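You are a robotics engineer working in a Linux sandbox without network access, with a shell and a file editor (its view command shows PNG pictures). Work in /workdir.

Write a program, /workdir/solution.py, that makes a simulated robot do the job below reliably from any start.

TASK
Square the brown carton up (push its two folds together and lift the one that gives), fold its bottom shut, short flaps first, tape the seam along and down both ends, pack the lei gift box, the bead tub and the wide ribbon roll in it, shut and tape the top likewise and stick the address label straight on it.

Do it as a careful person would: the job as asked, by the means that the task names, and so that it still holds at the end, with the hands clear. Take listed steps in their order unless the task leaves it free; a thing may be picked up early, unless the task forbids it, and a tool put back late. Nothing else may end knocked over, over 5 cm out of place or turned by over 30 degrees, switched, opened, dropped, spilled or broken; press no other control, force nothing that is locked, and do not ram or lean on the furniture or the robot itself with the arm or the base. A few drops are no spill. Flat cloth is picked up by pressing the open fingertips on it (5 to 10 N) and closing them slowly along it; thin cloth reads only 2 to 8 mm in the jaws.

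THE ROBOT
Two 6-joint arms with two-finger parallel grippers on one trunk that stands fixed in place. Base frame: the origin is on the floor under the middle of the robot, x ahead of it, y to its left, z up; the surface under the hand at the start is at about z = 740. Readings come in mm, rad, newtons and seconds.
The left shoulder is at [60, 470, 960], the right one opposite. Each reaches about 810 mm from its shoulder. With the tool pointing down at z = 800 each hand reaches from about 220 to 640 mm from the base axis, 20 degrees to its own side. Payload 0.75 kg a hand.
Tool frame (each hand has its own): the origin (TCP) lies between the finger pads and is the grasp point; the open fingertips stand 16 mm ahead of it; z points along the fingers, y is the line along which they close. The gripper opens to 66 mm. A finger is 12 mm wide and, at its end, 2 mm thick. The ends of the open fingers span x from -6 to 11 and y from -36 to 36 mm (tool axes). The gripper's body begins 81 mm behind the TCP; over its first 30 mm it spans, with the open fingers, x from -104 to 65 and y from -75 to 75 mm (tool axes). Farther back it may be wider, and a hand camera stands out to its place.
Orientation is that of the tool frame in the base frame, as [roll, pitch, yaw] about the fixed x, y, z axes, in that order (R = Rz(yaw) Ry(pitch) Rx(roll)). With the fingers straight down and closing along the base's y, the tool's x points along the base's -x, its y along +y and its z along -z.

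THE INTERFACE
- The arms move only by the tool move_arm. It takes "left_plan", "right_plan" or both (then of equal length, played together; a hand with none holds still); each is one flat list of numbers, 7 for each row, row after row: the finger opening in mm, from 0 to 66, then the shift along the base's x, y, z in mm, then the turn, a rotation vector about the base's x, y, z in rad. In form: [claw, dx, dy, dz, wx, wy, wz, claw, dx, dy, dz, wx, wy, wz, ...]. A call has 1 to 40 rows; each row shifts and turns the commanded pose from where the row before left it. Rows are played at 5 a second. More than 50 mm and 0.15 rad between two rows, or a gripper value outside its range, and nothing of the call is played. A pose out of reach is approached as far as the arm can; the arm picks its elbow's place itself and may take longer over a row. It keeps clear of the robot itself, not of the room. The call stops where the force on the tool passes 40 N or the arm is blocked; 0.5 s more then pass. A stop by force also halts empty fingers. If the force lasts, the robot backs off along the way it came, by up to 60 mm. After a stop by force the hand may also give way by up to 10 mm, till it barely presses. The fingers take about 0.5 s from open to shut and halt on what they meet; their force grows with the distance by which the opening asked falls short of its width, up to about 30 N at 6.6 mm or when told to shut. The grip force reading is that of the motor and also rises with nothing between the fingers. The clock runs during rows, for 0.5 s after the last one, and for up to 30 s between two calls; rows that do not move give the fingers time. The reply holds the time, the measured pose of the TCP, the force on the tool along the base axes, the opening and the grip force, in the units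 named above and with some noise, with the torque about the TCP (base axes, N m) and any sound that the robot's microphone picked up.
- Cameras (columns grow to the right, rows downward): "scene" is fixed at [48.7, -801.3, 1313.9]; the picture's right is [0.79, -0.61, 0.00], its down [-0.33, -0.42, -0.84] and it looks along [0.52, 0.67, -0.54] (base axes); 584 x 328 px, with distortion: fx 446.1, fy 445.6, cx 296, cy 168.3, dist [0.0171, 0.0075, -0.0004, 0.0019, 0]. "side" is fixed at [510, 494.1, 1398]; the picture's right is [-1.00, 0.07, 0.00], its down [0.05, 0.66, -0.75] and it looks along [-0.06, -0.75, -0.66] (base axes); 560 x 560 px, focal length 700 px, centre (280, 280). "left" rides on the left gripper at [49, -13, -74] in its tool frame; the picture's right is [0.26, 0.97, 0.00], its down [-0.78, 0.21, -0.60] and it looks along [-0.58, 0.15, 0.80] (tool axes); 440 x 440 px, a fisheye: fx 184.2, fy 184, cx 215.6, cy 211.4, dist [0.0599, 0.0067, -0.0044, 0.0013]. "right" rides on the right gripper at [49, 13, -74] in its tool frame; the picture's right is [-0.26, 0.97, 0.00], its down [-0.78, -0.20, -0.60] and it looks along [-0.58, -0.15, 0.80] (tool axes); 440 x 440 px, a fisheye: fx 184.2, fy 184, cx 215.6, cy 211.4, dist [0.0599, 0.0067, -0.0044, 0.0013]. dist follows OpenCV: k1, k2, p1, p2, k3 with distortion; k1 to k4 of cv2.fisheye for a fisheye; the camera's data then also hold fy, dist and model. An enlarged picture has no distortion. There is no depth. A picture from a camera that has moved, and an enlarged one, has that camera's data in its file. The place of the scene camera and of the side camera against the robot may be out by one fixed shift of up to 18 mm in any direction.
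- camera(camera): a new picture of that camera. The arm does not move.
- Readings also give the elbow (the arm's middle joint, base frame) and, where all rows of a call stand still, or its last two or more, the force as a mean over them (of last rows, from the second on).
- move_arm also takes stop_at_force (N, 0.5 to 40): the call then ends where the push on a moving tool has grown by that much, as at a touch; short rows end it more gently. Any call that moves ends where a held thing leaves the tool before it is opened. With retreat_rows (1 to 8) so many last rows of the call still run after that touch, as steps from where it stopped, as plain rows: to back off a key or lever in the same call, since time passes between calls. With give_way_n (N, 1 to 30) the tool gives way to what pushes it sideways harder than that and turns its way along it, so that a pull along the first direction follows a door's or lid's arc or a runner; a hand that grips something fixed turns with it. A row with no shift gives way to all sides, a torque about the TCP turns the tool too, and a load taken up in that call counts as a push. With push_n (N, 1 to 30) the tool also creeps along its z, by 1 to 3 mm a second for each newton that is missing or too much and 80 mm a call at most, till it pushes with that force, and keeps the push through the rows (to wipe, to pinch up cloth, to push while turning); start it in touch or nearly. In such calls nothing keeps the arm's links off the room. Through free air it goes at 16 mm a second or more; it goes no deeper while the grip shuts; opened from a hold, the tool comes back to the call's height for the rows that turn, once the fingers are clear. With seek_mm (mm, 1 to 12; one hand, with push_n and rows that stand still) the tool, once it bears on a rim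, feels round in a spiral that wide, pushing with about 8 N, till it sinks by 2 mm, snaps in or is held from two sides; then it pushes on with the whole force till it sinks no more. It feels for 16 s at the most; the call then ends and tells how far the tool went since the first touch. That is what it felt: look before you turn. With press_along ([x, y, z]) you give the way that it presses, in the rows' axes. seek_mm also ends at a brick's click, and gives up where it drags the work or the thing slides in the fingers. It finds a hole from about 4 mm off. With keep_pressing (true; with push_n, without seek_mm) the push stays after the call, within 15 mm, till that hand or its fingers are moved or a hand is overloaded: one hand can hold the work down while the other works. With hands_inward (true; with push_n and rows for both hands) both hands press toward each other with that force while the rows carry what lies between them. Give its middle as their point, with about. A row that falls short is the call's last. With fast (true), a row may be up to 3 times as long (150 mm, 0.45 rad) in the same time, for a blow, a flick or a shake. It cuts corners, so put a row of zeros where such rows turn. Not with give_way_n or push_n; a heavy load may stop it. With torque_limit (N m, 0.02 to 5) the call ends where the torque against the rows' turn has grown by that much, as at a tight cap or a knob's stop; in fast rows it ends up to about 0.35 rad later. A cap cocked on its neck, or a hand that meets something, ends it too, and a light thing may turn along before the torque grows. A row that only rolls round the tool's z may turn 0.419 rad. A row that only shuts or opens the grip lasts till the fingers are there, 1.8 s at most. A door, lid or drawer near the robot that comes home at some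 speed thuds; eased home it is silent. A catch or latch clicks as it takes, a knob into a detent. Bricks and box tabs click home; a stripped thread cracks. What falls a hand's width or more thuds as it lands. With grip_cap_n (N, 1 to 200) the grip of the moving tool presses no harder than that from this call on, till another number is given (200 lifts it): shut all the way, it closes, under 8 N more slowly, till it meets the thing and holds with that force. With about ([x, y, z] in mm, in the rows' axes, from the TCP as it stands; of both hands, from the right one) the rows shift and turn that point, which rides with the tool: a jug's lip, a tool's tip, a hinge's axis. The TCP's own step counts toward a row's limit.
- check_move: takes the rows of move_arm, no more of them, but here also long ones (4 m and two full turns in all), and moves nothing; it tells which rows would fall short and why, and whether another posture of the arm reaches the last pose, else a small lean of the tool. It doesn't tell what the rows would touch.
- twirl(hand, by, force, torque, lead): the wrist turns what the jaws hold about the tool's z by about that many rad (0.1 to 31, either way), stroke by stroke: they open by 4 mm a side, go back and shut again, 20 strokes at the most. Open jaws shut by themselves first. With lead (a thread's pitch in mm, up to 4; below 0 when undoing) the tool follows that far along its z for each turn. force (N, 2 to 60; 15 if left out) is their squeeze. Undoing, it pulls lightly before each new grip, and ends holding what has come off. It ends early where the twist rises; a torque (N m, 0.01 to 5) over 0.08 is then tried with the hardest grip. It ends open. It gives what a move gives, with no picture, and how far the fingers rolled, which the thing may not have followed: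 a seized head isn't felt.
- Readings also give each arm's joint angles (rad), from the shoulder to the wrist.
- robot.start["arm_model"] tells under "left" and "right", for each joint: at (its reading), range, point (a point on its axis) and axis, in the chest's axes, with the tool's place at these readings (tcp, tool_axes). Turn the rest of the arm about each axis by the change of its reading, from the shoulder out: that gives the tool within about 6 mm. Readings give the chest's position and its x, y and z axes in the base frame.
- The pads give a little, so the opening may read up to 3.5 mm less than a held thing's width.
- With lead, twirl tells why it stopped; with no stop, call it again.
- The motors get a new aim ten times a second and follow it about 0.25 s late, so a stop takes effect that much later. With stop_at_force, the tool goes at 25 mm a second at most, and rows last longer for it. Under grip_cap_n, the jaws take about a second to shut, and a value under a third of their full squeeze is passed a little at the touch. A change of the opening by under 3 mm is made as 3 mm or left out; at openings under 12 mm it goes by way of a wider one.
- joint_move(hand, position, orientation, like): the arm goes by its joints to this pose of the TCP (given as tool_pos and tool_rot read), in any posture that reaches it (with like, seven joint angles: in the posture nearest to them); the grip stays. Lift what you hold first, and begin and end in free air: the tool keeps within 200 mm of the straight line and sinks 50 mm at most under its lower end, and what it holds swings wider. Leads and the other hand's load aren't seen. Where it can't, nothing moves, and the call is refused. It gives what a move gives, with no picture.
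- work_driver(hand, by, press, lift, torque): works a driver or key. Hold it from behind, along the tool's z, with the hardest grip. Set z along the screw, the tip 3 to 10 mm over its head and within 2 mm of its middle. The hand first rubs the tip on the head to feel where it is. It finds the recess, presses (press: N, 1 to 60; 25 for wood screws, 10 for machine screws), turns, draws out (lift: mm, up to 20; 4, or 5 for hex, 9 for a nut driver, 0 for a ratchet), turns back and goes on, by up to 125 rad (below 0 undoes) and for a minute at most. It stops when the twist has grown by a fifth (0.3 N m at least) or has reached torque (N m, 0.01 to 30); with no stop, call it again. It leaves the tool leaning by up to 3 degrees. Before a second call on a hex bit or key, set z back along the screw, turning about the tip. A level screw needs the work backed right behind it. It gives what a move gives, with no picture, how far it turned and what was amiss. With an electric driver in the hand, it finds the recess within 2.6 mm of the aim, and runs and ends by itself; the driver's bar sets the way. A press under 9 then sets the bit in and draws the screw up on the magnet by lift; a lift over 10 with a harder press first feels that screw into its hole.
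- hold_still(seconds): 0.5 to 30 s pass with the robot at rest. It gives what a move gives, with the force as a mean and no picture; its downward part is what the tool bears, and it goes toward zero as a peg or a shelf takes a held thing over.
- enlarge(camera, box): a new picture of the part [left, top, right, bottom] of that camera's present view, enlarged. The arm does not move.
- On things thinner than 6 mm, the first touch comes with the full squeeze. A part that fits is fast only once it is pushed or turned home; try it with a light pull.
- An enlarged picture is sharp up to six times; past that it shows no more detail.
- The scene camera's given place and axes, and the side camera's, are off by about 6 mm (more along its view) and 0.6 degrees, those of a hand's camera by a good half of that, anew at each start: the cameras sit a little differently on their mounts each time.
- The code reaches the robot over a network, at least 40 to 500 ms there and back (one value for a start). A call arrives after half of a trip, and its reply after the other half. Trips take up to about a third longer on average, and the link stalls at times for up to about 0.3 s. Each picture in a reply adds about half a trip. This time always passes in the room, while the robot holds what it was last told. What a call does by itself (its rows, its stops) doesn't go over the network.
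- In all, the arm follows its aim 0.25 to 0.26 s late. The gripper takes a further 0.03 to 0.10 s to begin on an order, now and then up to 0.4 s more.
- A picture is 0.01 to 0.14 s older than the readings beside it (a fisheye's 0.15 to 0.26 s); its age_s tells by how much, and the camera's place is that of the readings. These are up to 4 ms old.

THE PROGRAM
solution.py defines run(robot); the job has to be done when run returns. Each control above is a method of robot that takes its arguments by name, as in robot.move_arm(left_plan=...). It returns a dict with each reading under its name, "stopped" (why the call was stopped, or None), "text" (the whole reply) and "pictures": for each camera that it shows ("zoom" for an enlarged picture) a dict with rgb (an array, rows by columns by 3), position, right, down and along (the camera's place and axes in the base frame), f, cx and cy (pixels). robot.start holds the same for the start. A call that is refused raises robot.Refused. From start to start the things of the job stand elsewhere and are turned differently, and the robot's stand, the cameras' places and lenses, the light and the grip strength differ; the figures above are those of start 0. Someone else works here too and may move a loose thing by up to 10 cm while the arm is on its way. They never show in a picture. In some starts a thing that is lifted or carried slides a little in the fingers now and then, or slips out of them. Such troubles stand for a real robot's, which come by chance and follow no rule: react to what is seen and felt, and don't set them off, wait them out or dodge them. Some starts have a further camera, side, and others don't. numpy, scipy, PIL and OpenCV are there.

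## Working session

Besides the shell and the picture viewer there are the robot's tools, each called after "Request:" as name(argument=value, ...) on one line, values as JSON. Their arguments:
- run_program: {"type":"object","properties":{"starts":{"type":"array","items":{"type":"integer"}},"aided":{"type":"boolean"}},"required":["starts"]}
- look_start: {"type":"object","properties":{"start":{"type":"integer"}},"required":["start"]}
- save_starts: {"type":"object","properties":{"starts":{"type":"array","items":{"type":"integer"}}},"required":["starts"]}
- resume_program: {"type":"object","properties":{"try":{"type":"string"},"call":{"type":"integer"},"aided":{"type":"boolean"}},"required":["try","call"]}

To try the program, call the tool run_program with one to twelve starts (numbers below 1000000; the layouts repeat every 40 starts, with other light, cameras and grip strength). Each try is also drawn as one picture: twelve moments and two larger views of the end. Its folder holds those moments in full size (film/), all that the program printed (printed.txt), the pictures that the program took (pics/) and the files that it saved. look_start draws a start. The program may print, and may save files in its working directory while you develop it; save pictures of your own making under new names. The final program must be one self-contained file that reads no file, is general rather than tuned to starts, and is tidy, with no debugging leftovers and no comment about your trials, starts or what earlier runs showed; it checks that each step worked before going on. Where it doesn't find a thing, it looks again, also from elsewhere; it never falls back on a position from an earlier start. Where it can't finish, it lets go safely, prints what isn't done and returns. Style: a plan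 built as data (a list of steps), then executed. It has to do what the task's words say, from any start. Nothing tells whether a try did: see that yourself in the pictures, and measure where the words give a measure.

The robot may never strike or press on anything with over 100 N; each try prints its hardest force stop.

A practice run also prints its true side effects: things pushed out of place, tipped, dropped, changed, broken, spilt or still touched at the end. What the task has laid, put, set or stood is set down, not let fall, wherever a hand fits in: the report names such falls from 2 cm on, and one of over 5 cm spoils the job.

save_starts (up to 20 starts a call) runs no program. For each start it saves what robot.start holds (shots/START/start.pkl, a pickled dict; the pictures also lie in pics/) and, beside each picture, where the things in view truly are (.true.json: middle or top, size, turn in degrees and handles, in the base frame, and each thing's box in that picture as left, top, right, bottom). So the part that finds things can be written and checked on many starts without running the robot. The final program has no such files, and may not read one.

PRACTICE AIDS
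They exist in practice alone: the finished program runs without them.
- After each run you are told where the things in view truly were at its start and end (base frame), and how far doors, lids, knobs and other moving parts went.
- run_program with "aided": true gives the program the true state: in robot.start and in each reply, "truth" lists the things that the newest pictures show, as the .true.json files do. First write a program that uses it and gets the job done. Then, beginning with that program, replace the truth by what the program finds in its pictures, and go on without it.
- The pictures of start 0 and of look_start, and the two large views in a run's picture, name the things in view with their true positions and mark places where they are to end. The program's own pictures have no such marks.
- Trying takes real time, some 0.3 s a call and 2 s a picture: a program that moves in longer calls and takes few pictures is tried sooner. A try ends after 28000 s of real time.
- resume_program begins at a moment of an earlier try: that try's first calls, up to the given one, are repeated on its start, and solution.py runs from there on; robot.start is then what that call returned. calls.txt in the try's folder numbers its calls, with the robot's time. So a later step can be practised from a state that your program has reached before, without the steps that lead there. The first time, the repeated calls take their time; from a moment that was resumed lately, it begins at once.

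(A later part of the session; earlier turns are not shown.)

```bash
cd /workdir && cat src/g_plan.py && cat tmp/e1.py | head -150
```

```text
from f_job import *

# ---------------------------------------------------------------- the plan

TRIES = 8
PLAN = [
    ("find the things", Job.survey),
    ("make room beside the carton", Job.clear_gun),
    ("square the carton up", Job.square),
    ("stand it bottom up", Job.stand_on_end),
    ("fold the bottom's short flaps", Job.fold_short_flaps),
    ("fold the bottom's far long flap", Job.fold_far_flap),
    ("fold the bottom's near long flap", Job.fold_near_flap),
    ("tape the bottom", Job.tape),
    ("turn the carton over", Job.turn_over),
    ("bend the long flaps out of the way", Job.spread_flaps, -88),
    ("pack the lei gift box", Job.pack, "gift box"),
    ("pack the ribbon roll", Job.pack, "ribbon roll"),
    ("pack the bead tub", Job.pack, "bead tub"),
    ("fold the top's short flaps", Job.fold_short_flaps),
    ("fold the top's far long flap", Job.fold_far_flap),
    ("fold the top's near long flap", Job.fold_near_flap),
    ("tape the top", Job.tape),
    ("take the label off its backing", Job.take_label),
    ("lay it on the carton", Job.lay_label),
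    ("press it on", Job.press_label),
    ("put the tape gun back", Job.restore_gun),
    ("take the hands away", Job.park, *HANDS),
]


def attempt(job, name, action, *arguments):
    """Try a step till its checks pass; after a failure the hands let go and it begins with a new look."""
    failures = (Trouble, job.arms.robot.Refused)
    for job.room.failures in range(TRIES):
        try:
            if job.room.failures:
                job.recover()
            action(job, *arguments)
            return True
        except failures as trouble:
            note("trouble", trouble)
            print(f"{name}: {trouble}")
    for finish in (job.recover, partial(job.park, *HANDS)):
        with suppress(*failures):
            finish()
    return False


def run(robot):
    job = Job(robot)
    for number, step in enumerate(PLAN):
        if not attempt(job, *step):
            print("Not done: " + "; ".join(name for name, *_ in PLAN[number:]))
            return
from ed import *
with Ed('b_arm') as e:
    e.rep('''    def order(self, aim):
''','''    def believed(self, q, push):
        """The joint angles that the robot then takes the arm to have, as it keeps it clear of its stand."""
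        return self.pushing(q, push) - self.offset - SAG * own_weight(*chain(self.hand, q))

    def order(self, aim):
''')
with Ed('c_room') as e:
    e.rep('''                    if beside and np.any(aims[i].push):
''','''                    balls = arm_balls(hand, arm.believed(q[i, some], aims[i].push), aims[i].grip, grown=False)
                    room = np.minimum(room, distances(balls[:, :-LINK_BALLS], PLATFORM[:1]).min(1) - 12)
                    if beside and np.any(aims[i].push):
''')
    e.rep('''(0, 0, -200, 32)], float)
''','''(0, 0, -200, 32)], float)
LINK_BALLS = 11   # the rest of the arm
''')
    e.rep('np.full(len(links), 46)','np.full(LINK_BALLS, 46)')
with Ed('e_eyes') as e:
    e.between('''    def sees_tape(self):''','''    def sees_label''','''    def sees_tape(self):
        """Whether the seam, and both ends below it, are everywhere redder than the card on either side, or gleam."""
        def standing_out(view, places, image=None):
            seen = view.sample(cv2.blur(np.float32(self.tint(view)[0].real if image is None else image), (3, 3)), places)
            return seen[..., :4].mean(-1) - np.median(seen[..., 4:], -1)

        box = self.room.carton.pose
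        left, = self.look_at(box(-50, 0, 0), 320, ["left"])
        right, = self.look_at(box(200, 0, 0), 220, ["right"], 0, box.yaw + 150)
        if self.place_carton([left, right]) and self.room.carton.upper != SHUT:
            return False
        box, down, across = self.room.carton.pose, vec(12, 26, 40)[:, None], vec(-15, -9, 9, 15, -46, -38, 38, 46)
        seam = box(np.linspace(-102, 102, 14)[:, None], across, TOP)
        gleam = standing_out(left, seam, np.log(left.rgb.sum(-1) + 1) / 5)
        taped = np.r_[np.max([standing_out(left, seam), standing_out(right, seam), gleam], 0),
                      standing_out(left, box(-END, across, TOP - down)), standing_out(right, box(END, across, TOP - down))]
        note("tape", 1000 * taped)
        return taped.min() > 0.015

''')
    e.rep('''    def look_at(self, at, distance, hands=HANDS, attempt=0, facing=None):''','''    def look_at(self, at, distance, hands=HANDS, attempt=0, facing=None, beside=()):''')
    e.rep('''                                          list(aims.values()), tips=20)[0]''','''                                          [*aims.values(), *beside], tips=20)[0]''')
    e.rep('''    seen_flaps = Carton.upper
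''','''    seen_flaps = Carton.upper
    maybe = ()               # how else it may lie, after a turn that was cut short
''')
    e.rep('''        if max(quality for _, quality in fits) < 0.93:
            brown = cv2.blur(self.mapped(views, "brown", old.pose.p[2] - TABLE_Z), (50, 50))
            at = (*TABLE_MAP.reshape(-1, 3)[brown.argmax(), :2], old.pose.p[2])
            turned = [replace(old, pose=Frame(at, rot_z(turn) @ old.pose.R)) for turn in (-55, 0, 55)]
            fits.append(self.see_carton(views, best(self.see_carton(views, guess, True) for guess in turned)[0]))
''','''        for lost in (old, *self.maybe) if self.maybe or max(quality for _, quality in fits) < 0.93 else ():
            brown = cv2.blur(self.mapped(views, "brown", lost.pose.p[2] - TABLE_Z), (50, 50))
            at = (*TABLE_MAP.reshape(-1, 3)[brown.argmax(), :2], lost.pose.p[2])
            turned = [replace(lost, pose=Frame(at, rot_z(turn) @ lost.pose.R)) for turn in (-55, 0, 55)]
            fits.append(self.see_carton(views, best(self.see_carton(views, guess, True) for guess in turned)[0]))
''')
    e.rep('''            self.room.carton, self.seen_flaps = carton, carton.upper
''','''            self.room.carton, self.seen_flaps, self.maybe = carton, carton.upper, ()
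''')
with Ed('f_job') as e:
    e.rep('''        seen, quality = self.eyes.see_carton(self.eyes.snap(*aims), self.carton, True, tape)
        ends''','''        self.check_carton(self.eyes.snap(*aims), tape)

    def check_carton(self, views, hidden_by=()):
        seen, quality = self.eyes.see_carton(views, self.carton, True, hidden_by)
        ends''')
    e.rep('''        self.arms.move(**each(paths, lambda path: path[2:-2]), speed=80, turn=30)
''','''        carton = paths["left"][-1].carton
        self.eyes.maybe = turned, = [carton.renamed() if carton.pose.R[2, 2] < -0.5 else carton]
        self.arms.move(**each(paths, lambda path: path[2:-2]), speed=80, turn=30)
''')
    e.rep('''        carton = paths["left"][-1].carton
        self.room.carton = carton.renamed() if carton.pose.R[2, 2] < -0.5 else carton
''','''        self.room.carton, self.eyes.maybe = turned, ()
''')
    e.rep('''        arms.move(left=left[2:4], right=lift(first, 175, 0, 0 * UP), speed=50)
        arms.move(left=left[-1], speed=20)
''','''        way_in = [moved(aim, (4 + 3 * min(self.room.failures, 2)) * UP) for aim in left[2:4]]
        arms.move(left=way_in, right=lift(first, 175, 0, 0 * UP), speed=50)
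        arms.move(left=left[-1], speed=20)
        note("inside", corner(carton).inverse()(arms["left"].pose(TIP)))
        if corner(carton).inverse()(arms["left"].pose(TIP))[1] < 6:
            raise Trouble("the fingertips have not got into the carton")
''')
    e.rep('''            room.travel(**{hand: moved(place, height * UP, 0)})
            arms.settle(hand)
''','''            room.travel(**{hand: moved(place, height * UP, 0)})
            if height > 100:
                self.check_carton(self.eyes.look_at(self.carton.pose.p, 380, [OTHER[hand]], beside=[arm.aim]))
            arms.settle(hand)
''')
```

```bash
cd /workdir && cat build.py dry.sh tmp/full.py; cat dev/dry.py
```

```text
"""src/*.py -> one file"""
import re,sys,glob
HEAD='''"""Erects, tapes, packs, closes and labels a carton with two arms.

The hand cameras calibrate the arms and find the things. PLAN, at the end, lists the steps;
each of them looks first, checks its result, and is begun anew if it has not worked.
Lengths are in mm, forces in N, and angles in degrees unless they are a joint's.
"""
import re
from contextlib import contextmanager, suppress
from dataclasses import dataclass, field, replace
from functools import cache, partial

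import cv2
import numpy as np
from scipy.spatial.distance import cdist
from scipy.spatial.transform import Rotation
'''
parts=[]
for f in sorted(glob.glob('/workdir/src/?_*.py')):
    L=[l for l in open(f).read().split('\n') if not re.match(r'(from|import) ',l) and 'note(' not in l]
    parts.append('\n'.join(L).strip('\n'))
s=re.sub(r'\n{4,}','\n\n\n',HEAD+'\n'+'\n\n\n'.join(parts)+'\n')
compile(s,'s','exec'); open(sys.argv[1] if len(sys.argv)>1 else '/workdir/solution.py','w').write(s); print(s.count('\n'),'lines')
#!/bin/bash
python3 dev/dry.py "$@" | sed 's/pin -*0.0 -2.0 5 5.0 3.0; //;s/bend [^;]*; //g;s/roll [^;]*; //g;s/spot bring ([^)]*,0) [^;]*; //g' | if [ -z "$TIGHT" ]; then sed 's/tight [^;]*; //g'; else cat; fi | cut -c1-2500
import sys; sys.path.insert(0,'/workdir/dev')
import main
def run(robot): main.go(robot, see=True, until=99, patience=7)
"""the plan on a kinematic stand-in with surveyed layouts"""
from main import *
import glob,multiprocessing as mp
class Mock:
    class Refused(Exception): pass
    def __init__(s,r): s.start=s.r=dict(r,stopped=None); s.r.pop('pictures',0)
    def move_arm(s,**k):
        for h,a in G.job.arms.arm.items():
            if h+'_plan' not in k and k.get('hand')!=h: continue
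            q=a.q-a.offset; P=chain(h,q)[0]; s.r[h+'_tool_pos']=P.p; s.r[h+'_tool_rot']=Rotation.from_matrix(P.R).as_euler('xyz'); s.r[h+'_joint angles']=np.insert(q*JOINT_SIGNS[h],2,0); s.r[h+'_width']=max(a.aim.grip,a.holds)
        s.r['time']+=0.8+max(len(k.get(h+'_plan',[])) for h in HANDS)/35
        return dict(s.r)
    joint_move=move_arm
    def hold_still(s,seconds): s.r['time']+=seconds; return dict(s.r)
def layout(s):
    f=f'/workdir/tmp/lay{s}.pkl'
    if not os.path.exists(f):
        from data import load
        Vs,arms,T=load(f'/workdir/runs/109_start{s}'); b_arm.HOOK[0]=lambda *a:0; j=Job(Mock(Vs[-1].r))
        for h in HANDS: j.arms[h].offset,j.arms[h].camera_error=arms[h].offset,arms[h].camera_error; j.arms[h].rebase()
        assert j.eyes.find_all(Vs); j.gun_home=j.eyes.poses['gun']; j.arms.robot=None; pickle.dump((j,Vs[-1].r),open(f,'wb')); b_arm.HOOK[0]=hook
    return pickle.load(open(f,'rb'))
Eyes.snap=lambda s,*h:[]
Eyes.see_carton=lambda s,v,*a,**k:(s.room.carton,1)
Eyes.sees_tape=lambda s:not(s.look_at(s.room.carton.pose(-50,0,0),320,['left'])+s.look_at(s.room.carton.pose(200,0,0),220,['right'],0,s.room.carton.pose.yaw+150)+(log('cam',I(s.room.carton.pose.inverse()(s.arms['right'].pose(49,13,-74))),I(s.room.chosen)) or []))
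Eyes.sees_label=lambda s,g:not s.look_at(g.p,240,['right'])
_loc=Eyes.locate; Eyes.locate=lambda s,v,*a:_loc(s,v,*a) if v else True
Eyes.confirm=lambda s,n,h:s.poses[n]
Eyes.gun_in_hand=lambda s,o:o
Eyes.feeder_light=lambda s:0.5+0.5*(s.arms['left'].aim.grip>0)
_sq=Arms.squeeze
def sq(s,h,f=200):
    _sq(s,h,f); L=sys._getframe(1).f_locals; return L['item'].size[1] if 'item' in L else 3 if sys._getframe(1).f_code.co_name=='pinch' else HANDLE_WIDTH
Arms.squeeze=sq
_pin=Job.pin_plan
def pin(s,c):
    p,*r=_pin(s,c); return (lambda a,u,f=0,down=0:p(a,u+3*(down==4),f,down),*r)
Job.pin_plan=pin
_order=Arm.order
def order(s,aim):
    q=s.q; o=_order(s,aim); bad=(s.motors<JOINT_RANGE[:,0])|(s.motors>JOINT_RANGE[:,1])
    if (abs(q-s.q).max()>0.5 or bad.any()) and G.__dict__.get('w')!=G.rb.n and sys._getframe(1).f_code.co_name!='swing': G.w=G.rb.n; log('   BAD',s.hand,I(np.degrees(q)),I(np.degrees(s.q)),[f'{f.name}:{f.lineno}' for f in traceback.extract_stack()[-4:-2]])
    return o
Arm.order=order
def one(s):
    d=f'/tmp/dry{s}'; os.makedirs(d,exist_ok=True); os.chdir(d); open('log.txt','w'); G.job=None; j,r=layout(s); G.rb=None; j.eyes.put('leaflet',j.eyes.poses['leaflet'])
    g_plan.print=lambda *a:0
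    go(Mock(r),job=j,first=1,until=int(os.environ.get('UNTIL',99)),patience=0)
    return f'#### {s}\n'+''.join(l.split(' ',1)[-1].strip()+'; ' if '==' not in l else '['+l.split()[2]+'] ' for l in open('log.txt'))
if __name__=='__main__':
    for o in mp.Pool(2).imap(one,sys.argv[1:]): print(o)
```

```bash
cd /workdir && sed -n 1,420p src/f_job.py
```

```text
from e_eyes import *
from functools import partial

# ---------------------------------------------------------------- the job

TIP = vec(2, 0, 16)                       # the middle of the fingers' ends, in the tool frame
NAIL = vec(7, 0, 16)                      # their corner on the camera's side
GRIPPING = 40                             # fingertips that lean farther than this slide on card
GAPING, PIN_MOMENT = 20, 1150             # how far it stays open once prised; what holds it down then (N mm)
KEPT, OVERBENT = 0.6, 154                 # a flap keeps this part of the angle that it was bent to
WORK_SPOTS = grid(range(340, 441, 10), range(-320, -139, 10), range(-74, -37, 3))   # x, y, yaw for taping
WORK_SPOT, WORK_LEEWAY = (355, -190, -47), (80, 80, 16)
TURNING_SPOTS = grid(range(340, 501, 20), range(-350, -99, 25), range(-110, -49, 10))
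SHORT_FLAP, LONG_FLAP = {"left": 3, "right": 1}, {"left": 2, "right": 0}
# Where the goods go in the carton: all in its middle, where the short flaps pass them when they are creased.
PACKED = {"gift box": Frame((0, 0, -26), rot_z(90)), "ribbon roll": Frame((0, 31, 9.5), rot_z(90)),
          "bead tub": Frame((0, -29, 12.5), rot_z(90))}


# The roller's strokes: along the carton, up it, the handle's slant, and the push in these two directions.
# It goes round the corners unpressed, since the soft arm would slip off them.
WALL_RUN, TOP_RUN, FREE = END + ROLLER_RADIUS, TOP + ROLLER_RADIUS, (0, 0)
TAPE_START = [
    [(WALL_RUN + 14, TOP - 40, -58, FREE)],
    [(WALL_RUN, TOP - 40, -58, FREE), (WALL_RUN, TOP - 40, -58, (-6, 0))],
    [(WALL_RUN, TOP - 23, -58, (-6, 1))],
    [(WALL_RUN, TOP - 8, -58, (-6, 0))],
    [(WALL_RUN + 2, TOP - 4, -58, FREE), (WALL_RUN + 1, TOP_RUN + 8, -50, (0, 1))],
    [(END - 20, TOP_RUN + 8, -30, (-1, 0))],
    [(END - 20, TOP_RUN, -20, (-1, -8))],
    [(60, TOP_RUN, -5, (-1, -8))],
    [(30, TOP_RUN, 0, (-1, -8))]]
TAPE_TOP = [
    [(-20, TOP_RUN, 5, (-1.5, -8))],
    [(-65, TOP_RUN, 10, (-1.5, -8))],
    [(-END + 10, TOP_RUN, 12, (-1.5, -8))],
    [(-END + 6, TOP_RUN + 6, 20, (-1, 1)), (-WALL_RUN - 8, TOP_RUN + 3, 64, (-2, 1))],
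    [(-WALL_RUN - 8, TOP - 12, 80, (-1, 0))]]
TAPE_END = [
    [(-WALL_RUN, TOP - 12, 80, FREE), (-WALL_RUN, TOP - 12, 80, (6, 0))],
    [(-WALL_RUN, TOP - 48, 78, (6, -3))],
    [(-WALL_RUN - 6, TOP - 48, 76, FREE)]]
TAPE_ON, TAPE_OFF = (WALL_RUN + 25, TOP - 34, -54, FREE), (-WALL_RUN - 75, TOP - 20, 32, FREE)
TRACK = vec(0, 7, 0)   # the gun hangs so far short of where its colour shows it
# Where the left hand may hold meanwhile: its opening, and its places across the carton.
TAPE_RUN = [(66, 0, TAPE_START), (0, (52, 58), TAPE_TOP), (0, (0, 15, 30), TAPE_END)]

# Grips on the gun's handle: along it, the fingers' turn against it, their tilt and their roll.
SLIDING_GRIPS = grid((-20, -50, -80), (-8, 0, 8), (-15, 0, 20, 40), (0, 180))
TAPING_GRIPS = grid(0, range(-16, 17), 0, 180)

LABELLED = Frame((0, 33, TOP))   # where the label goes: lengthwise on the far half of the top
LABEL_FREE = 97                  # how much of it stands out of the fingers


def touching(at, R, way, grip=0):
    """The tool pose whose foremost fingertip edge along a way lies on the surface through a point."""
    reach = np.abs(way @ R) @ vec(5, 2 + grip / 2, 0)
    return placed(TIP, at - np.multiply.outer(reach, way), R)


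def moved(aim, shift, grip=None):
    """The same aim at another place, with no push."""
    return Aim(aim.pose.shifted(shift), aim.grip if grip is None else grip, carton=aim.carton, flip=aim.flip)


def backed(aim, distance):
    return moved(aim, aim.pose.way(0, 0, -distance))


def countering(hold, aim):
    """A hold that takes up its share of the other hand's push."""
    return replace(hold, push=hold.push - aim.push * (0.6, 0.6, 0))


def each(paths, pick):
    return {hand: pick(path) for hand, path in paths.items()}


def corner(carton):
    """A lying carton's near left corner on the table, with x along its near edge and z up."""
    return carton.wall(0) @ Frame((-WALLS[0][0] / 2, -CARD / 2, WALLS[0][1] / 2 + FLAP), rot_x(-90))


def standing(carton, x, y, yaw, turn=0):
    """A carton set down elsewhere, turned about its length."""
    return carton.set_down(Frame((x, y, 0), rot_z(yaw - carton.pose.yaw) @ carton.pose.R @ rot_x(turn)))


def quarter(carton):
    """The carton's next turn: first its near end, the bottom, goes up; once that is shut, it goes back and on down."""
    return 90 if carton.upper == SHUT else -90


def folded(carton, flaps, angle):
    return replace(carton, upper=tuple(angle if i in flaps else old for i, old in enumerate(carton.upper)))


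def pinching(carton, i, x, tilt, roll, reach=32):
    """The aim that has the open fingers round a flap."""
    return Aim(carton.flap(i) @ placed(TIP, points(x, 0, reach), lean(180, tilt, roll)), 40, carton=carton)


def on_flap(carton, i, stages, grip, place, heading, last_heading, tilt, last_tilt, roll):
    """Aims on a flap's outer face, or with forces below zero on its inner one.

    Each stage gives the flap's angle, the distance from its crease, the force and the gap.
    """
    aims, side = [], np.sign(sum(stage[2] for stage in stages))
    for angle, reach, force, gap in stages:
        flap, part = carton.flap(i, angle), np.clip(abs(angle) / 60 - 0.5, 0, 1)
        R = lean(bearing(side * carton.wall(i).R[:, 1]) + heading + part * (last_heading - heading),
                 tilt + part * (last_tilt - tilt), roll)
        at = flap(0, -side * (CARD / 2 + gap), reach) + carton.pose.way(place, 0, 0)
        aims.append(Aim(touching(at, R, side * flap.R[:, 1], grip), grip, force * flap.R[:, 1], folded(carton, [i], angle)))
    return aims


class Job:
    def __init__(self, robot):
        self.arms = Arms(robot)
        self.room = Room(self.arms)
        self.eyes = Eyes(self.arms, self.room)
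        self.taken, self.put_back = None, None   # what a hand has picked up, and how to set it down again

    @property
    def carton(self):
        return self.room.carton

    def clearances(self, carton):
        """How far a carton is from the other things, and how far inside the table's edge."""
        edges = np.concatenate([outlines(block)[2] for block in carton.blocks()])
        others = self.room.blocks(without=("table", "carton"))
        return vec(min(block.distance(edges).min() for block in others), self.eyes.on_table(edges).min())

    def keep_free(self, carton, gap=12, overhang=None):
        overhang = overhang or (58 if stands(carton.pose) else 35)
        self.room.allow(min(self.clearances(carton) + (-gap, overhang)), "carton")

    def approach(self, **aims):
        """Bring the hands up to the carton, and make sure that it is still there."""
        self.room.travel(**aims)
        self.arms.settle(*aims)
        right = self.arms["right"]
        tape = posed(right.pose @ self.gun_in_hand, SHAPES["gun"].bulk[:1]) if right.load else ()
        self.check_carton(self.eyes.snap(*aims), tape)

    def check_carton(self, views, hidden_by=()):
        seen, quality = self.eyes.see_carton(views, self.carton, True, hidden_by)
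        ends = [carton.wall(0)((-110, 110), 0, 0) for carton in (seen, self.carton)]
        if quality < 0.6 or length(ends[0] - ends[1]).max() > 22:
            raise Trouble("the carton is not where it was")

    def check_flaps(self, flaps, low, high=120):
        self.eyes.find_carton()
        if not all(low < self.carton.upper[i] < high for i in flaps):
            raise Trouble("a flap has not stayed folded")

    def pinch(self, hand, force=200):
        if not 1.2 < self.arms.squeeze(hand, force) < 9:
            raise Trouble("the flap is not in the fingers")

    def let_go(self, **aims):
        """Ease the hands' pushes and part the fingers, so that they drag nothing along, and draw them back."""
        paths = {}
        for hand, aim in aims.items():
            arm = self.arms[hand]
            eased = Aim(arm.pose.shifted(-5 * unit(arm.aim.push - 0.1 * UP)), arm.aim.grip)
            paths[hand] = [eased] + [moved(each, 0, max(each.grip, 12)) for each in [eased] * 3 + [aim]]
        self.arms.move(**paths, speed=80)

    def park(self, *hands):
        self.room.travel(**{hand: PARKED[hand] for hand in hands})

    def recover(self):
        """Take the hands off whatever they touch, and set down what they still hold."""
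        self.arms.rest(1)
        for hand, arm in reversed(self.arms.arm.items()):
            if arm.has_lost_it():
                self.eyes.poses[self.taken] = Frame((*arm.pose(arm.cargo[:, :3].mean(0))[:2], TABLE_Z))
                self.put_back = None
                arm.empty()
            with suppress(Trouble):
                self.arms.withdraw(hand)
        if self.put_back:
            self.park(*(hand for hand in HANDS if not self.arms[hand].holds))
            self.put_back()

    def survey(self):
        self.eyes.survey()
        self.gun_home = self.gun_place = self.eyes.poses["gun"]

    # ------------------------------------------------------------ things that have slipped from the fingers

    def tip_over(self, name, hand):
        """Grip a fallen thing, and roll it about its length till it tips on by itself."""
        def path(along, up, tilt, roll):
            grasp = Aim(Frame(part.pose(along, 0, 0) + points(0, 0, up), lean(pose.yaw, tilt, roll)), 66)
            rolled = [Aim(stage @ pose.inverse() @ grasp.pose, 66) for stage in stages]
            return [backed(grasp, 70), grasp, *rolled, backed(rolled[-1], 70)]

        def resting(stage):
            rims = [face for block in posed(stage, shape.bulk or shape.parts) for face in outlines(block)]
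            return stage.shifted((TABLE_Z + 3 - np.concatenate(rims)[:, 2].min()) * UP)

        arms, pose, shape = self.arms, self.eyes.poses[name], SHAPES[name]
        last = Frame(pose.p, rot_z(pose.yaw) @ rot_x(-100 if stands(pose) else 35 * np.sign(pose.R[2, 1])))
        stages = [resting(pose.toward(last, done)) for done in np.linspace(0, 1, 5)]
        part, *self.room.things[name] = posed(pose, [*shape.parts, *shape.bulk])
        places = ((34, 20, 0, -20), (0, 4, 8)) if name == "gun" else (0, (8, 12))
        options = grid(*places, range(-30, 46, 15), (0, 180))
        self.park(OTHER[hand])
        over, grasp, *rolled, away = self.room.choose(hand, path, options, abs(options.T - (34, 0, 0, 0)) @ (1, 3, 1, 0) / 100)
        self.room.travel(**{hand: over})
        arms.settle(hand)
        arms.move(**{hand: grasp}, speed=25)
        if arms.squeeze(hand, 200 if name == "gun" else 10) < 12:
            raise Trouble(f"the {name} is not in the fingers")
        arms.move(**{hand: [moved(aim, 0, 0) for aim in rolled]}, speed=50, turn=22)
        note("see")
        arms.move(**{hand: rolled[-1:] * 4 + [away]}, speed=50)

    def set_upright(self, name):
        """A thing's pose; it is first found if it was lost, and rolled back if it has fallen over."""
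        upright = lambda pose: pose.R[2, 2] > 0.5 or stands(pose) and name != "gun"
        for _ in range(4):
            pose = self.eyes.poses[name]
            if name in self.room.things and upright(pose) or upright(pose := self.eyes.seek(name)):
                return pose
            self.tip_over(name, HANDS[int(name == "gun" or pose.p[1] < 0)])
        raise Trouble(f"the {name} does not stand up")

    # ------------------------------------------------------------ moving the carton over the table

    def stages_to(self, goal):
        """The carton on its way to a goal; it first draws aside where it would brush something."""
        needed = min(self.clearances(self.carton)[0], 5)
        for aside in ((0, 0, 0), (0, -15, 0), (0, -30, 0), (-30, 0, 0)):
            first = self.carton.pose.shifted(aside)
            stages = [replace(self.carton, pose=first.toward(goal.pose, part)) for part in np.linspace(0, 1, 7)]
            if all(self.clearances(stage)[0] >= needed for stage in stages[1:-1]):
                return [self.carton] * any(aside) + stages[::3]
        raise Trouble("the carton has no room")

    def drag_plan(self, goal):
        def path(along, across, heading, tilt):
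            pose = touching(points(along, across, height), lean(heading, tilt), -UP)
            aims = [Aim(corner(carton) @ pose, 50, -9 * UP, carton) if flat
                    else Aim(Frame(carton.pose.p, rot_z(carton.pose.yaw)) @ pose, 30, -7 * UP, carton) for carton in stages]
            return [moved(aims[0], 50 * UP)] + aims + [moved(aims[-1], 50 * UP)]

        stages, flat, both = self.stages_to(goal), goal.angle < 9, abs(goal.pose.yaw - self.carton.pose.yaw) > 0.01
        if flat:
            height, left, right = 8, ((28, 60), (35, 80, 130)), (205 if both else 180, 126)
        else:
            behind = 30 * unit(self.carton.pose.p - goal.pose.p + 1e-6) @ rot_z(goal.pose.yaw)[:, 1]
            height, left, right = TOP if goal.pose.R[2, 2] > 0.5 else SIDE, ((-85, -65), behind), (80 * both, behind)
        paths, options = {}, grid(*left, range(-15, 76, 15), (0, 12, 24, 36))
        if both:
            paths["left"] = self.room.choose("left", path, options, options.T @ (1, -1, 0, 3) / 300, [], flips=[1])
        options = grid(*right, range(90, 181, 15), (0, 10, 20))
        paths["right"] = self.room.choose("right", path, options, options.T @ (0, 0, -1, 3) / 300,
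                                          paths.get("left", []), flips=[1])
        return paths

    def drag(self, goal):
        """Press the flat or shut carton and draw it over the table; it takes both hands to turn it."""
        def drawing(path):
            pull = 0.39 * length(path[1].push) * unit(path[-2].pose.p - path[1].pose.p + 1e-6)
            return [replace(aim, push=aim.push + pull) for aim in path[1:-1]]

        paths = self.drag_plan(goal)
        self.approach(**each(paths, lambda path: path[0]))
        self.arms.move(**each(paths, lambda path: [moved(path[1], 4 * UP), path[1]]), speed=40)
        self.arms.move(**each(paths, drawing), speed=50, turn=15, wait=2)
        self.let_go(**each(paths, lambda path: path[-1]))
        self.room.carton = goal

    def slide_plan(self, goal):
        def path(reach, *hold):
            first, *_, last = aims = [pinching(carton, i, *hold, reach) for carton in stages]
            return [backed(first, 65)] + aims + [backed(last, 65)]

        stages = self.stages_to(goal)
        if goal.pose.R[2, 2] < 0.5:
            i, options = 1, grid((44, 50, 56), (-40, -20, 0), range(40, 61, 5), (0, 180))
        elif goal.upper[0] > 25:
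            i, options = 2, grid((48, 56), (-85, -92), range(-75, -44, 10), (0, 180))
        else:
            i, options = 0, grid(32, 0, range(0, 26, 5), (0, 180))
        return self.room.choose("right", path, options, options[0] / 20, [])

    def slide(self, goal):
        """Pinch a flap of the squared carton and draw it over the table."""
        over, *way, away = self.slide_plan(goal)
        self.park("left")
        self.approach(right=over)
        self.arms.move(right=way[0], speed=70)
        self.pinch("right", 15)
        self.arms.move(right=[moved(aim, 3 * UP, 0) for aim in way], speed=60, turn=25)
        self.arms.settle("right", within=3)
        self.arms.move(right=[moved(way[-1], 0, 0)] + way[-1:] * 3 + [away])
        self.room.carton = goal

    def bring(self, spots, then, best=None, leeway=(300, 300, 80)):
        """Draw the carton to a spot where then(carton) finds room: near the best one, or else near where it is."""
        def plan(x, y, yaw, moving):
            carton = standing(self.carton, x, y, yaw)
            if moving:
                self.keep_free(carton, *(0, 90) if flat else ())
            self.room.least = Room.SAFE if moving else Room.BARE
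            then(carton)
            self.room.least = Room.BARE
            if moving:
                (self.drag_plan if pressing else self.slide_plan)(carton)

        flat = self.carton.angle < 9
        pressing = flat or self.carton.upper == SHUT
        for attempt in range(5):
            here = vec(*self.carton.pose.p[:2], self.carton.pose.yaw)
            choices = np.c_[[*here, 0], np.r_[spots, np.ones_like(spots[:1])]]
            cost = choices[3] * (length((choices[:3].T - (best or here)) / leeway) + (0.6 if flat else 2) + attempt)
            *spot, moving = self.room.best_spot(plan, choices, cost, 150 if flat else 45)
            if not moving:
                return
            (self.drag if pressing else self.slide)(standing(self.carton, *spot))
            self.eyes.find_carton()
        raise Trouble("the carton does not slide")

    def ready(self, *plans):
        """Look at the standing carton, see to it that it is where some plans work, and give the first of them."""
        self.eyes.find_carton()
        self.bring(WORK_SPOTS, lambda carton: [plan(carton) for plan in plans[::-1]], WORK_SPOT, WORK_LEEWAY)
        return plans[0](self.carton)

    # ------------------------------------------------------------ squaring the carton

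    def pin_plan(self, carton):
        """How the left hand pins the lowest flap, which stands out a little from the one on it,
        and how the right holds the flat carton till then."""
        def pin(along, slant, across, up, forward=0, down=0):
            pose = placed(NAIL, points(along, across, up), aimed(points(slant, 0.48, -1), (0, 1, 0)))
            return Aim(frame @ pose, 0, frame.way(0, forward, -down), carton)

        def on_top(heading, tilt):
            return [Aim(frame @ touching(vec(200, 160, 11), lean(heading, tilt), -UP), 60, -10 * UP, carton)]

        room, frame, options = self.room, corner(carton), grid((95, 80, 65), (0.25, 0.4, 0.55, 0.68))
        room.allow(self.eyes.on_table(frame(80, -13, 0)) - 14, "left hand")
        left = room.choose("left", lambda *o: [pin(*o, 5, 4), pin(*o, -13, 4)], options, options[1] - options[0] / 50,
                           [], flips=[1])
        along, slant = room.chosen
        hold, = room.choose("right", on_top, grid((150, 180), (0, 15)), 0, left, flips=[1])
        return partial(pin, along, slant), PIN_MOMENT / along, hold

    def inside_plan(self, carton):
        """How the left hand reaches into the carton, once it gapes, to hold its lower wall down."""
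        def path(along, *way):
            aims = [Aim(corner(carton) @ touching(points(along, across, up), lean(*way), -UP), 0, carton=carton)
                    for across, up in ((-28, 200), (-26, 90), (-18, 10), (12, 7), (12, 3), (15, 3))]
            return aims + [replace(aims[4], carton=carton.opened(angle)) for angle in range(30, 131, 20)]

        options = grid((110, 95, 80, 65), range(50, 91, 10), (44, 48, 52), range(-30, 51, 10))
        *way_in, on = self.room.choose("left", path, options, abs(options[3]) / 60 - options[0] / 30, [], flips=[1])[:5]
        return way_in + [replace(on, push=-PIN_MOMENT / self.room.chosen[0] * UP)]

    def lift_plan(self, carton):
        """How the right hand's lower finger gets under the wall that rises."""
        def lift(heading, tilt, roll, angle, reach, up=0, push=(-2, 0, 0)):
            at = vec(217, 22, 4 + up) + rot_y(-angle) @ (reach, 0, -3)
            return Aim(frame @ placed(points(0, -np.sign(roll) * 25, TIP[2]), at, lean(heading, tilt, roll)), 50, frame.way(push))

        frame, options = corner(carton), grid(range(160, 221, 10), (53, 56), (90, -90))
        self.room.choose("right", lambda *o: [lift(*o, *stage) for stage in ((0, 180), (45, 140), (90, 133), (130, 133))],
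                         options, abs(options.T - (180, 56, 90)) @ (0.015, 0.1, 0.002), [], ("carton",), [1])
        return partial(lift, *self.room.chosen)

    def squaring_plan(self, carton):
        self.keep_free(carton.opened(130), 0, 99)
        inside = self.eyes.on_table(corner(carton)((356, 389), 22, 0))
        self.room.allow(max(inside.min(), -inside.max()) - 12, "right hand")
        for plan in (self.pin_plan, self.lift_plan):
            plan(carton)
        self.inside_plan(carton.opened(GAPING))

    def prise(self):
        """Pin the carton's lower layer, and lift its right fold till the creases give."""
        arms, carton = self.arms, self.carton
        (pin, force, hold), lift = self.pin_plan(carton), self.lift_plan(carton)
        nail = lambda: corner(carton).inverse()(arms["left"].pose(NAIL))
        self.approach(left=pin(-13, 55), right=moved(hold, 55 * UP))
        arms.move(left=pin(-13, 12), right=moved(hold, 9 * UP), speed=80)
        arms.move(left=pin(-13, 0, down=3), right=hold, speed=20)
        table, rise = nail()[2], 5
        level = arms["right"].pose.p[2] - hold.pose.p[2] - 2
        for _ in range(5):
            arms.move(left=pin(-13, table + rise), speed=20)
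            arms.settle("left", within=1)
            arms.move(left=pin(5, table + rise, 1.5), speed=15)
            arms.move(left=pin(nail()[1], table, 1.5, 4), speed=15)
            _, across, up = nail()
            note("pin", table, level, rise, across, up - table)
            if 1.2 < up - table < 5 and across < 9:
                break
            rise += 2 if up - table <= 1.2 else -2
            arms.move(left=pin(across - 5, up + 4), speed=20)
        else:
            raise Trouble("the fingertips find no hold on the carton's lower layer")
        arms.move(left=Aim(push=corner(carton).way(0, 1, -force)), right=moved(hold, 60 * UP))
        level -= 4 * (self.eyes.on_table(corner(carton)(356, 22, 0)) < 0)
        self.room.travel(right=lift(0, 172, 50, 0 * UP))
        arms.move(right=lift(0, 172, level + 9, 0 * UP), speed=60)
        arms.move(right=[lift(0, 170, level, (-1.5, 0, -1.5)), lift(0, 142, level, (-1.5, 0, -0.5))], speed=15)
        arms.move(right=[lift(angle, 138, level) for angle in range(5, 66, 5)], speed=30, wait=30)
        note("see")
        arms.move(right=[lift(angle, 140, level, 0 * UP) for angle in range(60, 9, -10)], speed=60)
        self.let_go(left=pin(-30, 50), right=lift(10, 185, 25, 0 * UP))
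        self.room.carton = carton.opened(GAPING)

    def overbend(self):
```

```bash
cd /workdir && sed -n 420,730p src/f_job.py
```

```text
    def overbend(self):
        """Hold the lower wall down from inside, and push the folds so far past square that they spring back to it."""
        arms, carton = self.arms, self.carton
        left, lift, first = self.inside_plan(carton), self.lift_plan(carton), max(carton.angle - 9, 2)
        self.approach(left=left[1], right=lift(first, 185, 15, 0 * UP))
        way_in = [moved(aim, (4 + 3 * min(self.room.failures, 2)) * UP) for aim in left[2:4]]
        arms.move(left=way_in, right=lift(first, 175, 0, 0 * UP), speed=50)
        arms.move(left=left[-1], speed=20)
        note("inside", corner(carton).inverse()(arms["left"].pose(TIP)))
        if corner(carton).inverse()(arms["left"].pose(TIP))[1] < 6:
            raise Trouble("the fingertips have not got into the carton")
        arms.move(right=[lift(angle, 133) for angle in np.linspace(first, 130, 16)], speed=55)
        note("see")
        arms.rest(12)
        arms.move(right=[lift(angle, 133, 0, 0 * UP) for angle in range(120, 49, -10)] + [lift(50, 185, 0, 0 * UP)],
                  speed=70)
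        self.let_go(left=left[2])
        arms.move(left=[moved(aim, 0, 25) for aim in left[1::-1]], speed=100)
        note("see")
        self.room.carton = carton.opened(85)

    def square(self):
        self.eyes.find_carton()
        if self.carton.angle < 9:
            places = range(380, 521, 5), range(-360, -119, 10)
            self.bring(grid(*places, self.carton.pose.yaw), lambda carton: self.room.allow(
                710 - length(corner(carton)(28, 35, 0) - SHOULDER["left"]), "left arm"))
            self.bring(grid(*places, range(-118, -81, 4)), self.squaring_plan)
            self.prise()
            self.eyes.find_carton()
        if 9 <= self.carton.angle < 70:
            self.overbend()
            self.eyes.find_carton()
        if self.carton.angle < 70:
            raise Trouble("the carton has not opened")

    # ------------------------------------------------------------ turning the carton

    def carry_plan(self, start, x, y, yaw, rough=False):
        grip, goal, stages = 56, vec(x, y, start.pose.yaw + wrap(yaw - start.pose.yaw), quarter(start)), [start]
        for stage in np.linspace((*start.pose.p[:2], start.pose.yaw, 0), goal, 3 if rough else 9):
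            carton = standing(replace(start, angle=90), *stage)
            stages.append(replace(carton, pose=carton.pose.shifted(22 * UP)))
        stages.append(carton)
        for carton in stages[:1:-1]:
            self.keep_free(carton, *() if carton is stages[-1] else (5, 99))

        def path(hand, across, along, roll, tip):
            def on(carton, off=0, force=0):
                inward = carton.pose.way(1 if hand == "left" else -1, 0, 0)
                at = carton.wall(SHORT_FLAP[hand])(0, -CARD / 2, 0) + carton.pose.way(0, across, along) - off * inward
                R = aimed(inward, carton.pose.R[:, 2]) @ rot_z(roll) @ rot_y(tip)
                return Aim(touching(at, R, inward), grip, force * inward, carton)
            return [on(start, 28)] + [on(carton, 0, 9) for carton in stages] + [on(stages[-1], 28)]

        options = grid((-40, -20, 0, 20, 40), range(-20, 21, 10), range(0, 360, 30), (-9, 0, 9))
        across, along, roll, tip = options
        spread = np.abs([np.sin(np.radians(roll)), np.cos(np.radians(roll))]) * grip / 2
        fits = (abs(across) + spread[0] < 64) & (abs(along) + spread[1] <= 29)
        if abs(start.angle - 90) > 9:
            fits &= spread[0] < 1
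        paths, cost = {}, abs(across) / 400 + abs(along) / 100 + abs(tip) / 120
        for hand in HANDS:
            paths[hand] = self.room.choose(hand, partial(path, hand), options[:, fits], cost[fits], [])
            fits &= (across == self.room.chosen[0]) & (along == self.room.chosen[1])
        return paths

    def carry(self, spots, cost, then):
        """Clamp the carton's ends, give it a quarter turn, and set it down where then(carton) finds room."""
        def plan(*spot):
            then(standing(replace(self.carton, angle=90), *spot, quarter(self.carton)))
            self.room.least = Room.BARE
            self.carry_plan(self.carton, *spot, rough=True)

        paths = self.carry_plan(self.carton, *self.room.best_spot(plan, spots, cost))
        self.approach(**each(paths, lambda path: path[0]))
        self.arms.move(**each(paths, lambda path: [moved(path[1], 0), path[1]]), speed=30, wait=1)
        carton = paths["left"][-1].carton
        self.eyes.maybe = turned, = [carton.renamed() if carton.pose.R[2, 2] < -0.5 else carton]
        self.arms.move(**each(paths, lambda path: path[2:-2]), speed=80, turn=30)
        note("see")
        self.arms.move(**each(paths, lambda path: [path[-2], moved(path[-2], 0), path[-1]]), speed=35)
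        self.room.carton, self.eyes.maybe = turned, ()

    def turning_plan(self, carton):
        self.carry_plan(carton, *carton.pose.p[:2], carton.pose.yaw, rough=True)

    def stand_on_end(self):
        self.eyes.find_carton()
        if self.carton.pose.R[2, 2] < 0.5:
            self.bring(TURNING_SPOTS, self.turning_plan)
            self.carry(WORK_SPOTS, length((WORK_SPOTS.T - WORK_SPOT) / WORK_LEEWAY), self.short_flaps_plan)
            self.eyes.find_carton()

    def turn_over(self):
        for _ in range(2):
            self.eyes.find_carton()
            if self.carton.upper == SHUT:
                self.bring(TURNING_SPOTS, self.turning_plan)
                cost = length((TURNING_SPOTS.T - (*self.carton.pose.p[:2], self.carton.pose.yaw)) / (250, 250, 80))
                self.carry(TURNING_SPOTS, cost, lambda carton: carton.pose.R[2, 2] < -0.5 or self.turning_plan(carton))
        self.eyes.find_carton()

    # ------------------------------------------------------------ folding the flaps

    def short_flaps_plan(self, carton):
        """How the hands push the short flaps in together, their level pads keeping the limp tube square,
        and how each then straddles an end wall and pinches its flap so far down that it springs back to level."""
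        def straddling(i, tilt, roll):
            R, aims = lean(bearing(carton.wall(i).R[:, 1]), tilt, roll), []
            for angle, grip, force in ((23, 66, 0), (55, 66, 0), (80, 66, 3), (105, 66, 5), (128, 56, 5), (OVERBENT, 25, 3)):
                at = carton.flap(i, angle)(0, -CARD / 2, 43)
                aims.append(Aim(placed(points(TIP[0], np.sign(roll) * grip / 2, TIP[2]), at, R), grip, -force * UP,
                                folded(carton, [i], angle + 6)))
            return aims

        stages = [(0, 52, 0, 18), (0, 52, 0, 0)] + [(a, 52, min(4, a / 8), 0) for a in np.linspace(14, 82, 6)]
        options, choose = grid(0, 0, 0, (92, 86, 80, 74), (80, 72, 64), (0, 180)), self.room.choose
        return [{hand: choose(hand, partial(on_flap, carton, i, stages, 56), options, abs(options[3] - 86) / 60, [])
                 for hand, i in SHORT_FLAP.items()},
                {hand: choose(hand, partial(straddling, i), grid((24, 27, 30), (-90, 90)), 0, [])
                 for hand, i in SHORT_FLAP.items()}]

    def fold_short_flaps(self):
        arms = self.arms
        for step, (speed, rows, rest) in enumerate([(45, 15, 48), (35, 30, 92)]):
            paths = self.ready(self.short_flaps_plan)[step]
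            if min(self.carton.upper[1::2]) > rest - 12:
                continue
            self.approach(**each(paths, lambda path: path[0]))
            arms.move(**each(paths, lambda path: path[1:5]), speed=speed)
            note("lag", *[length(arm.pose(TIP) - arm.aim.pose(TIP)) for arm in arms.arm.values()])
            if step == 0 and max(length(arm.pose(TIP) - arm.aim.pose(TIP)) for arm in arms.arm.values()) > 26:
                self.let_go(**each(paths, lambda path: path[0]))
                self.spread_flaps(min(self.carton.upper[2] / KEPT, -22))
                raise Trouble("the short flaps were caught on a long one")
            arms.move(**each(paths, lambda path: path[5:]), speed=speed, wait=rows)
            note("see")
            arms.move(**each(paths, lambda path: [moved(aim, 0) for aim in path[-2::-1]]), speed=60)
            self.room.carton = folded(self.carton, (1, 3), rest)
        self.check_flaps((1, 3), 80)

    def bending_plan(self, hand, angle, carton, beside=()):
        """How a hand pinches its long flap, bends it to an angle, and lets it spring back."""
        def path(reach, *hold):
            first, *bent, last = (pinching(folded(carton, [i], each), i, *hold, reach)
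                                  for each in (*np.linspace(carton.upper[i], angle, 8), KEPT * angle))
            return [backed(first, 65), first] + [replace(aim, grip=10) for aim in bent] + [last, backed(last, 70)]

        i = LONG_FLAP[hand]
        if hand == "right":
            options = grid(36, -10, range(0, 26, 5), (0, 180))
        else:
            options = grid((52, 58), (60, 70, 80), range(25, 86 if carton.upper[3] > 60 else 46, 5), (0, 180))
        return self.room.choose(hand, path, options, options[2] / 100, list(beside))

    def bend(self, **paths):
        arms = self.arms
        self.park(*(hand for hand in HANDS if hand not in paths))
        self.approach(**each(paths, lambda path: path[0]))
        arms.move(**each(paths, lambda path: path[1]), speed=70)
        for hand in paths:
            self.pinch(hand)
        arms.move(**each(paths, lambda path: [replace(aim, grip=0, push=-5 * UP) for aim in path[1:-2]]),
                  speed=40, turn=25, wait=20)
        note("see")
        arms.move(**each(paths, lambda path: [moved(path[-2], 0, 0)] + path[-2:-1] * 4 + path[-1:]), speed=80)

    def spreading_plan(self, angle, carton):
        right = self.bending_plan("right", -24, carton)
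        return dict(right=right, left=self.bending_plan("left", angle, carton, right))

    def spread_flaps(self, angle):
        """Bend the near long flap out a little and the far one by an angle, so that their twists on the carton cancel."""
        self.bend(**self.ready(partial(self.spreading_plan, angle)))
        self.room.carton = folded(folded(self.carton, [0], -12), [2], KEPT * angle)
        self.check_flaps([2], -90, KEPT * angle + 14)

    def fold_far_flap(self):
        """The far long flap is pinched, since a push would slide or tip the carton."""
        self.bend(left=self.ready(partial(self.bending_plan, "left", 72), self.near_flap_plan, self.taping_plan))
        self.room.carton = folded(self.carton, [2], KEPT * 72)
        self.check_flaps([2], 30)

    def near_flap_plan(self, carton):
        """How the left hand shuts the far flap, rolled so that it leaves the right room to shut the near one."""
        room, first = self.room, min(carton.upper[0], 20)
        far = [(40, 50, 0, 18)] + [(a, 50, (a - 40) / 10, 0) for a in range(40, 91, 10)] + [(90, 50, 18, 0)]
        near = [(first, *stage) for stage in ((40, 0, 20), (5, 0, 1), (10, 0, 6), (64, 0, 6), (64, 1, 0))]
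        near += [(a, 64 - a / 6, 3.5, 0) for a in np.linspace(first + 15, 90, 6)]
        lefts = grid(-45, range(0, 76, 15), (45, 60, 75), (30, GRIPPING), (30, 35, GRIPPING), range(0, 360, 20))
        rights = grid((-45, -30), 0, 0, range(20, 80, 10), range(0, 70, 10), 0)
        for _ in range(4):
            left = None
            with room.trying():
                left = room.choose("left", partial(on_flap, carton, 2, far, 0), lefts, (lefts[1] + lefts[4]) / 300, [])
                lefts = lefts[:, lefts[5] != room.chosen[5]]
                return left, room.choose("right", partial(on_flap, left[-1].carton, 0, near, 60), rights, rights[0] / 200, left[-1:])
            if not left:
                break
        raise Trouble("the hands have no room on the long flaps")

    def fold_near_flap(self):
        """The right hand backs the carton while the left presses the far flap shut, and then folds the near one."""
        arms, (left, (over, backing, *right)) = self.arms, self.ready(self.near_flap_plan, self.taping_plan)
        self.approach(left=left[0], right=over)
        arms.move(right=backing, speed=45)
        arms.move(left=left[1:], right=[replace(backing, push=-aim.push * (1, 1, 0)) for aim in left[1:]], speed=45)
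        note("lag", length(arms["left"].pose(TIP) - left[-1].pose(TIP)))
        if length(arms["left"].pose(TIP) - left[-1].pose(TIP)) > 24:
            raise Trouble("the far flap has not shut")
        arms.move(right=right, left=[replace(left[-1], push=left[-1].push - aim.push * (1, 1, 0)) for aim in right],
                  speed=45, wait=20)
        note("see")
        self.let_go(left=moved(left[-1], self.carton.pose.way(-20, 5, 80)),
                    right=moved(right[-1], self.carton.pose.way(0, -15, 75)))
        self.room.carton = folded(self.carton, (0, 2), 52)
        self.check_flaps([0], 30)

    # ------------------------------------------------------------ packing

    def holding(self, item, at, heading, tilt, offset, roll, carton=None):
        """Aims over and round an item that stands at a place, with its length along a heading."""
        grasp = placed(vec(2, 0, 6), points(offset, 0, item.size[2] / 2 - 9), lean(0, tilt, roll))
        aim = Aim(Frame(at, rot_z(heading)) @ grasp, 66, carton=carton)
        return [moved(aim, 60 * UP), aim]

    def transfer_plan(self, hand, name, item, goal, tilts, offsets, carton=None):
        """The heading, tilt, offset and roll with which a hand can take an item and set it at a goal."""
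        def path(heading, *hold):
            return (self.holding(item, item.pose.p, heading, *hold, carton)
                    + self.holding(item, goal.p, goal.yaw, *hold, carton))

        options = grid(item.pose.yaw + np.arange(0, 360, 15 if item.round else 180), tilts, offsets, (0, 180))
        self.room.choose(hand, path, options, abs(options[1]) / 200 + abs(options[2]) / 100, [], (name,), [1])
        return self.room.chosen

    def transfer(self, hand, name, goal, plan, height):
        """Take an item and let it down from a height to a goal."""
        room, arms, arm, (heading, *hold) = self.room, self.arms, self.arms[hand], plan

        def set_down(pose, height):
            place = self.holding(item, pose.p, pose.yaw, *hold)[1]
            room.travel(**{hand: moved(place, height * UP, 0)})
            if height > 100:
                self.check_carton(self.eyes.look_at(self.carton.pose.p, 380, [OTHER[hand]], beside=[arm.aim]))
            arms.settle(hand)
            arms.move(**{hand: moved(place, 26 * UP, 0)}, speed=80)
            arms.settle(hand)
            arms.move(**{hand: moved(place, 0, 0)}, speed=30)
            note("see")
            if arm.has_lost_it() or length(arm.pose.p - place.pose.p) > 12:
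                raise Trouble(f"the {name} has not come to its place")
            arm.empty()
            self.put_back = None
            self.eyes.put(name, pose)
            arms.move(**{hand: [place] * 4 + [moved(place, height * UP)]})

        item = room.things[name][0]
        room.travel(**{hand: self.holding(item, item.pose.p, heading, *hold)[0]})
        item = replace(item, pose=self.eyes.confirm(name, hand))
        heading += 0 if item.round else wrap(item.pose.yaw - heading, 180)
        over, grasp = self.holding(item, item.pose.p, heading, *hold)
        arms.move(**{hand: moved(grasp, 30 * UP)}, speed=80)
        arms.settle(hand)
        arms.move(**{hand: grasp}, speed=50)
        if abs(arms.squeeze(hand, 8) - item.size[1]) > 6:
            arms.move(**{hand: [grasp] * 4 + [over]})
            raise Trouble(f"the {name} is not in the fingers")
        in_hand, reach = grasp.pose.inverse() @ item.pose, (item.size[0] - item.size[1]) / 2
        arm.cargo, arm.holds = np.array([(*in_hand(x, 0, 0), 28) for x in (-reach, 0, reach)]), item.size[1]
        self.taken, self.put_back = name, partial(set_down, Frame(item.pose.p, rot_z(heading)), 60)
        del room.things[name]
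        arms.move(**{hand: moved(over, 0, 0)}, speed=80)
        set_down(goal, height)

    def packing_plan(self, name, item, carton):
        return self.transfer_plan("right", name, item, carton.pose @ PACKED[name], range(-24, 17, 4),
                                  0 if item.round else range(0, 21, 4), carton)

    def passing_plan(self, name, carton):
        """Where the right hand cannot take an item: the spot where the left sets it down for it, and how."""
        room, item = self.room, self.room.things[name][0]
        with room.trying():
            self.packing_plan(name, item, carton)
            return None
        x, y, yaw = grid(range(280, 461, 20), range(-120, 101, 20), -60 if item.round else range(-180, -29, 15))
        spots = Frame(points(x, y, TABLE_Z + item.size[2] / 2), rot_z(yaw))
        reach = (item.size[0] - item.size[1]) / 2
        balls = np.stack([np.c_[spots(along, 0, 0), np.full(len(x), 30)] for along in (-reach, 0, reach)])
        free = np.minimum(distances(balls, room.blocks(carton, (name, "table"))), self.eyes.on_table(balls[..., :3]) - 30).min(0)
        far = np.max([length(spots.p - shoulder) for shoulder in SHOULDER.values()], 0)
        merit = np.minimum(free, 60) - far - abs(yaw + 90) / 3
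        for i in [i for i in np.argsort(-merit) if free[i] > 14 and far[i] < 660][:30:2]:
            with room.trying():
                spot = Frame(spots.p[i], spots.R[i])
                self.packing_plan(name, replace(item, pose=spot), carton)
                return spot, self.transfer_plan("left", name, item, spot, range(0, 31, 10), 0, carton)
        raise Trouble(f"there is no free place to pass the {name} on")

    def pack(self, name):
        inside = lambda: np.all(abs(self.carton.pose.inverse()(self.eyes.poses[name].p))[:2] < (END, SIDE))
        if name not in self.room.things:
            with suppress(Trouble):
                self.eyes.seek(name)
            if inside():
                return self.room.things.pop(name, None)
        self.set_upright(name)
        if passing := self.ready(partial(self.passing_plan, name)):
            self.park("right")
            self.transfer("left", name, *passing, 60)
```

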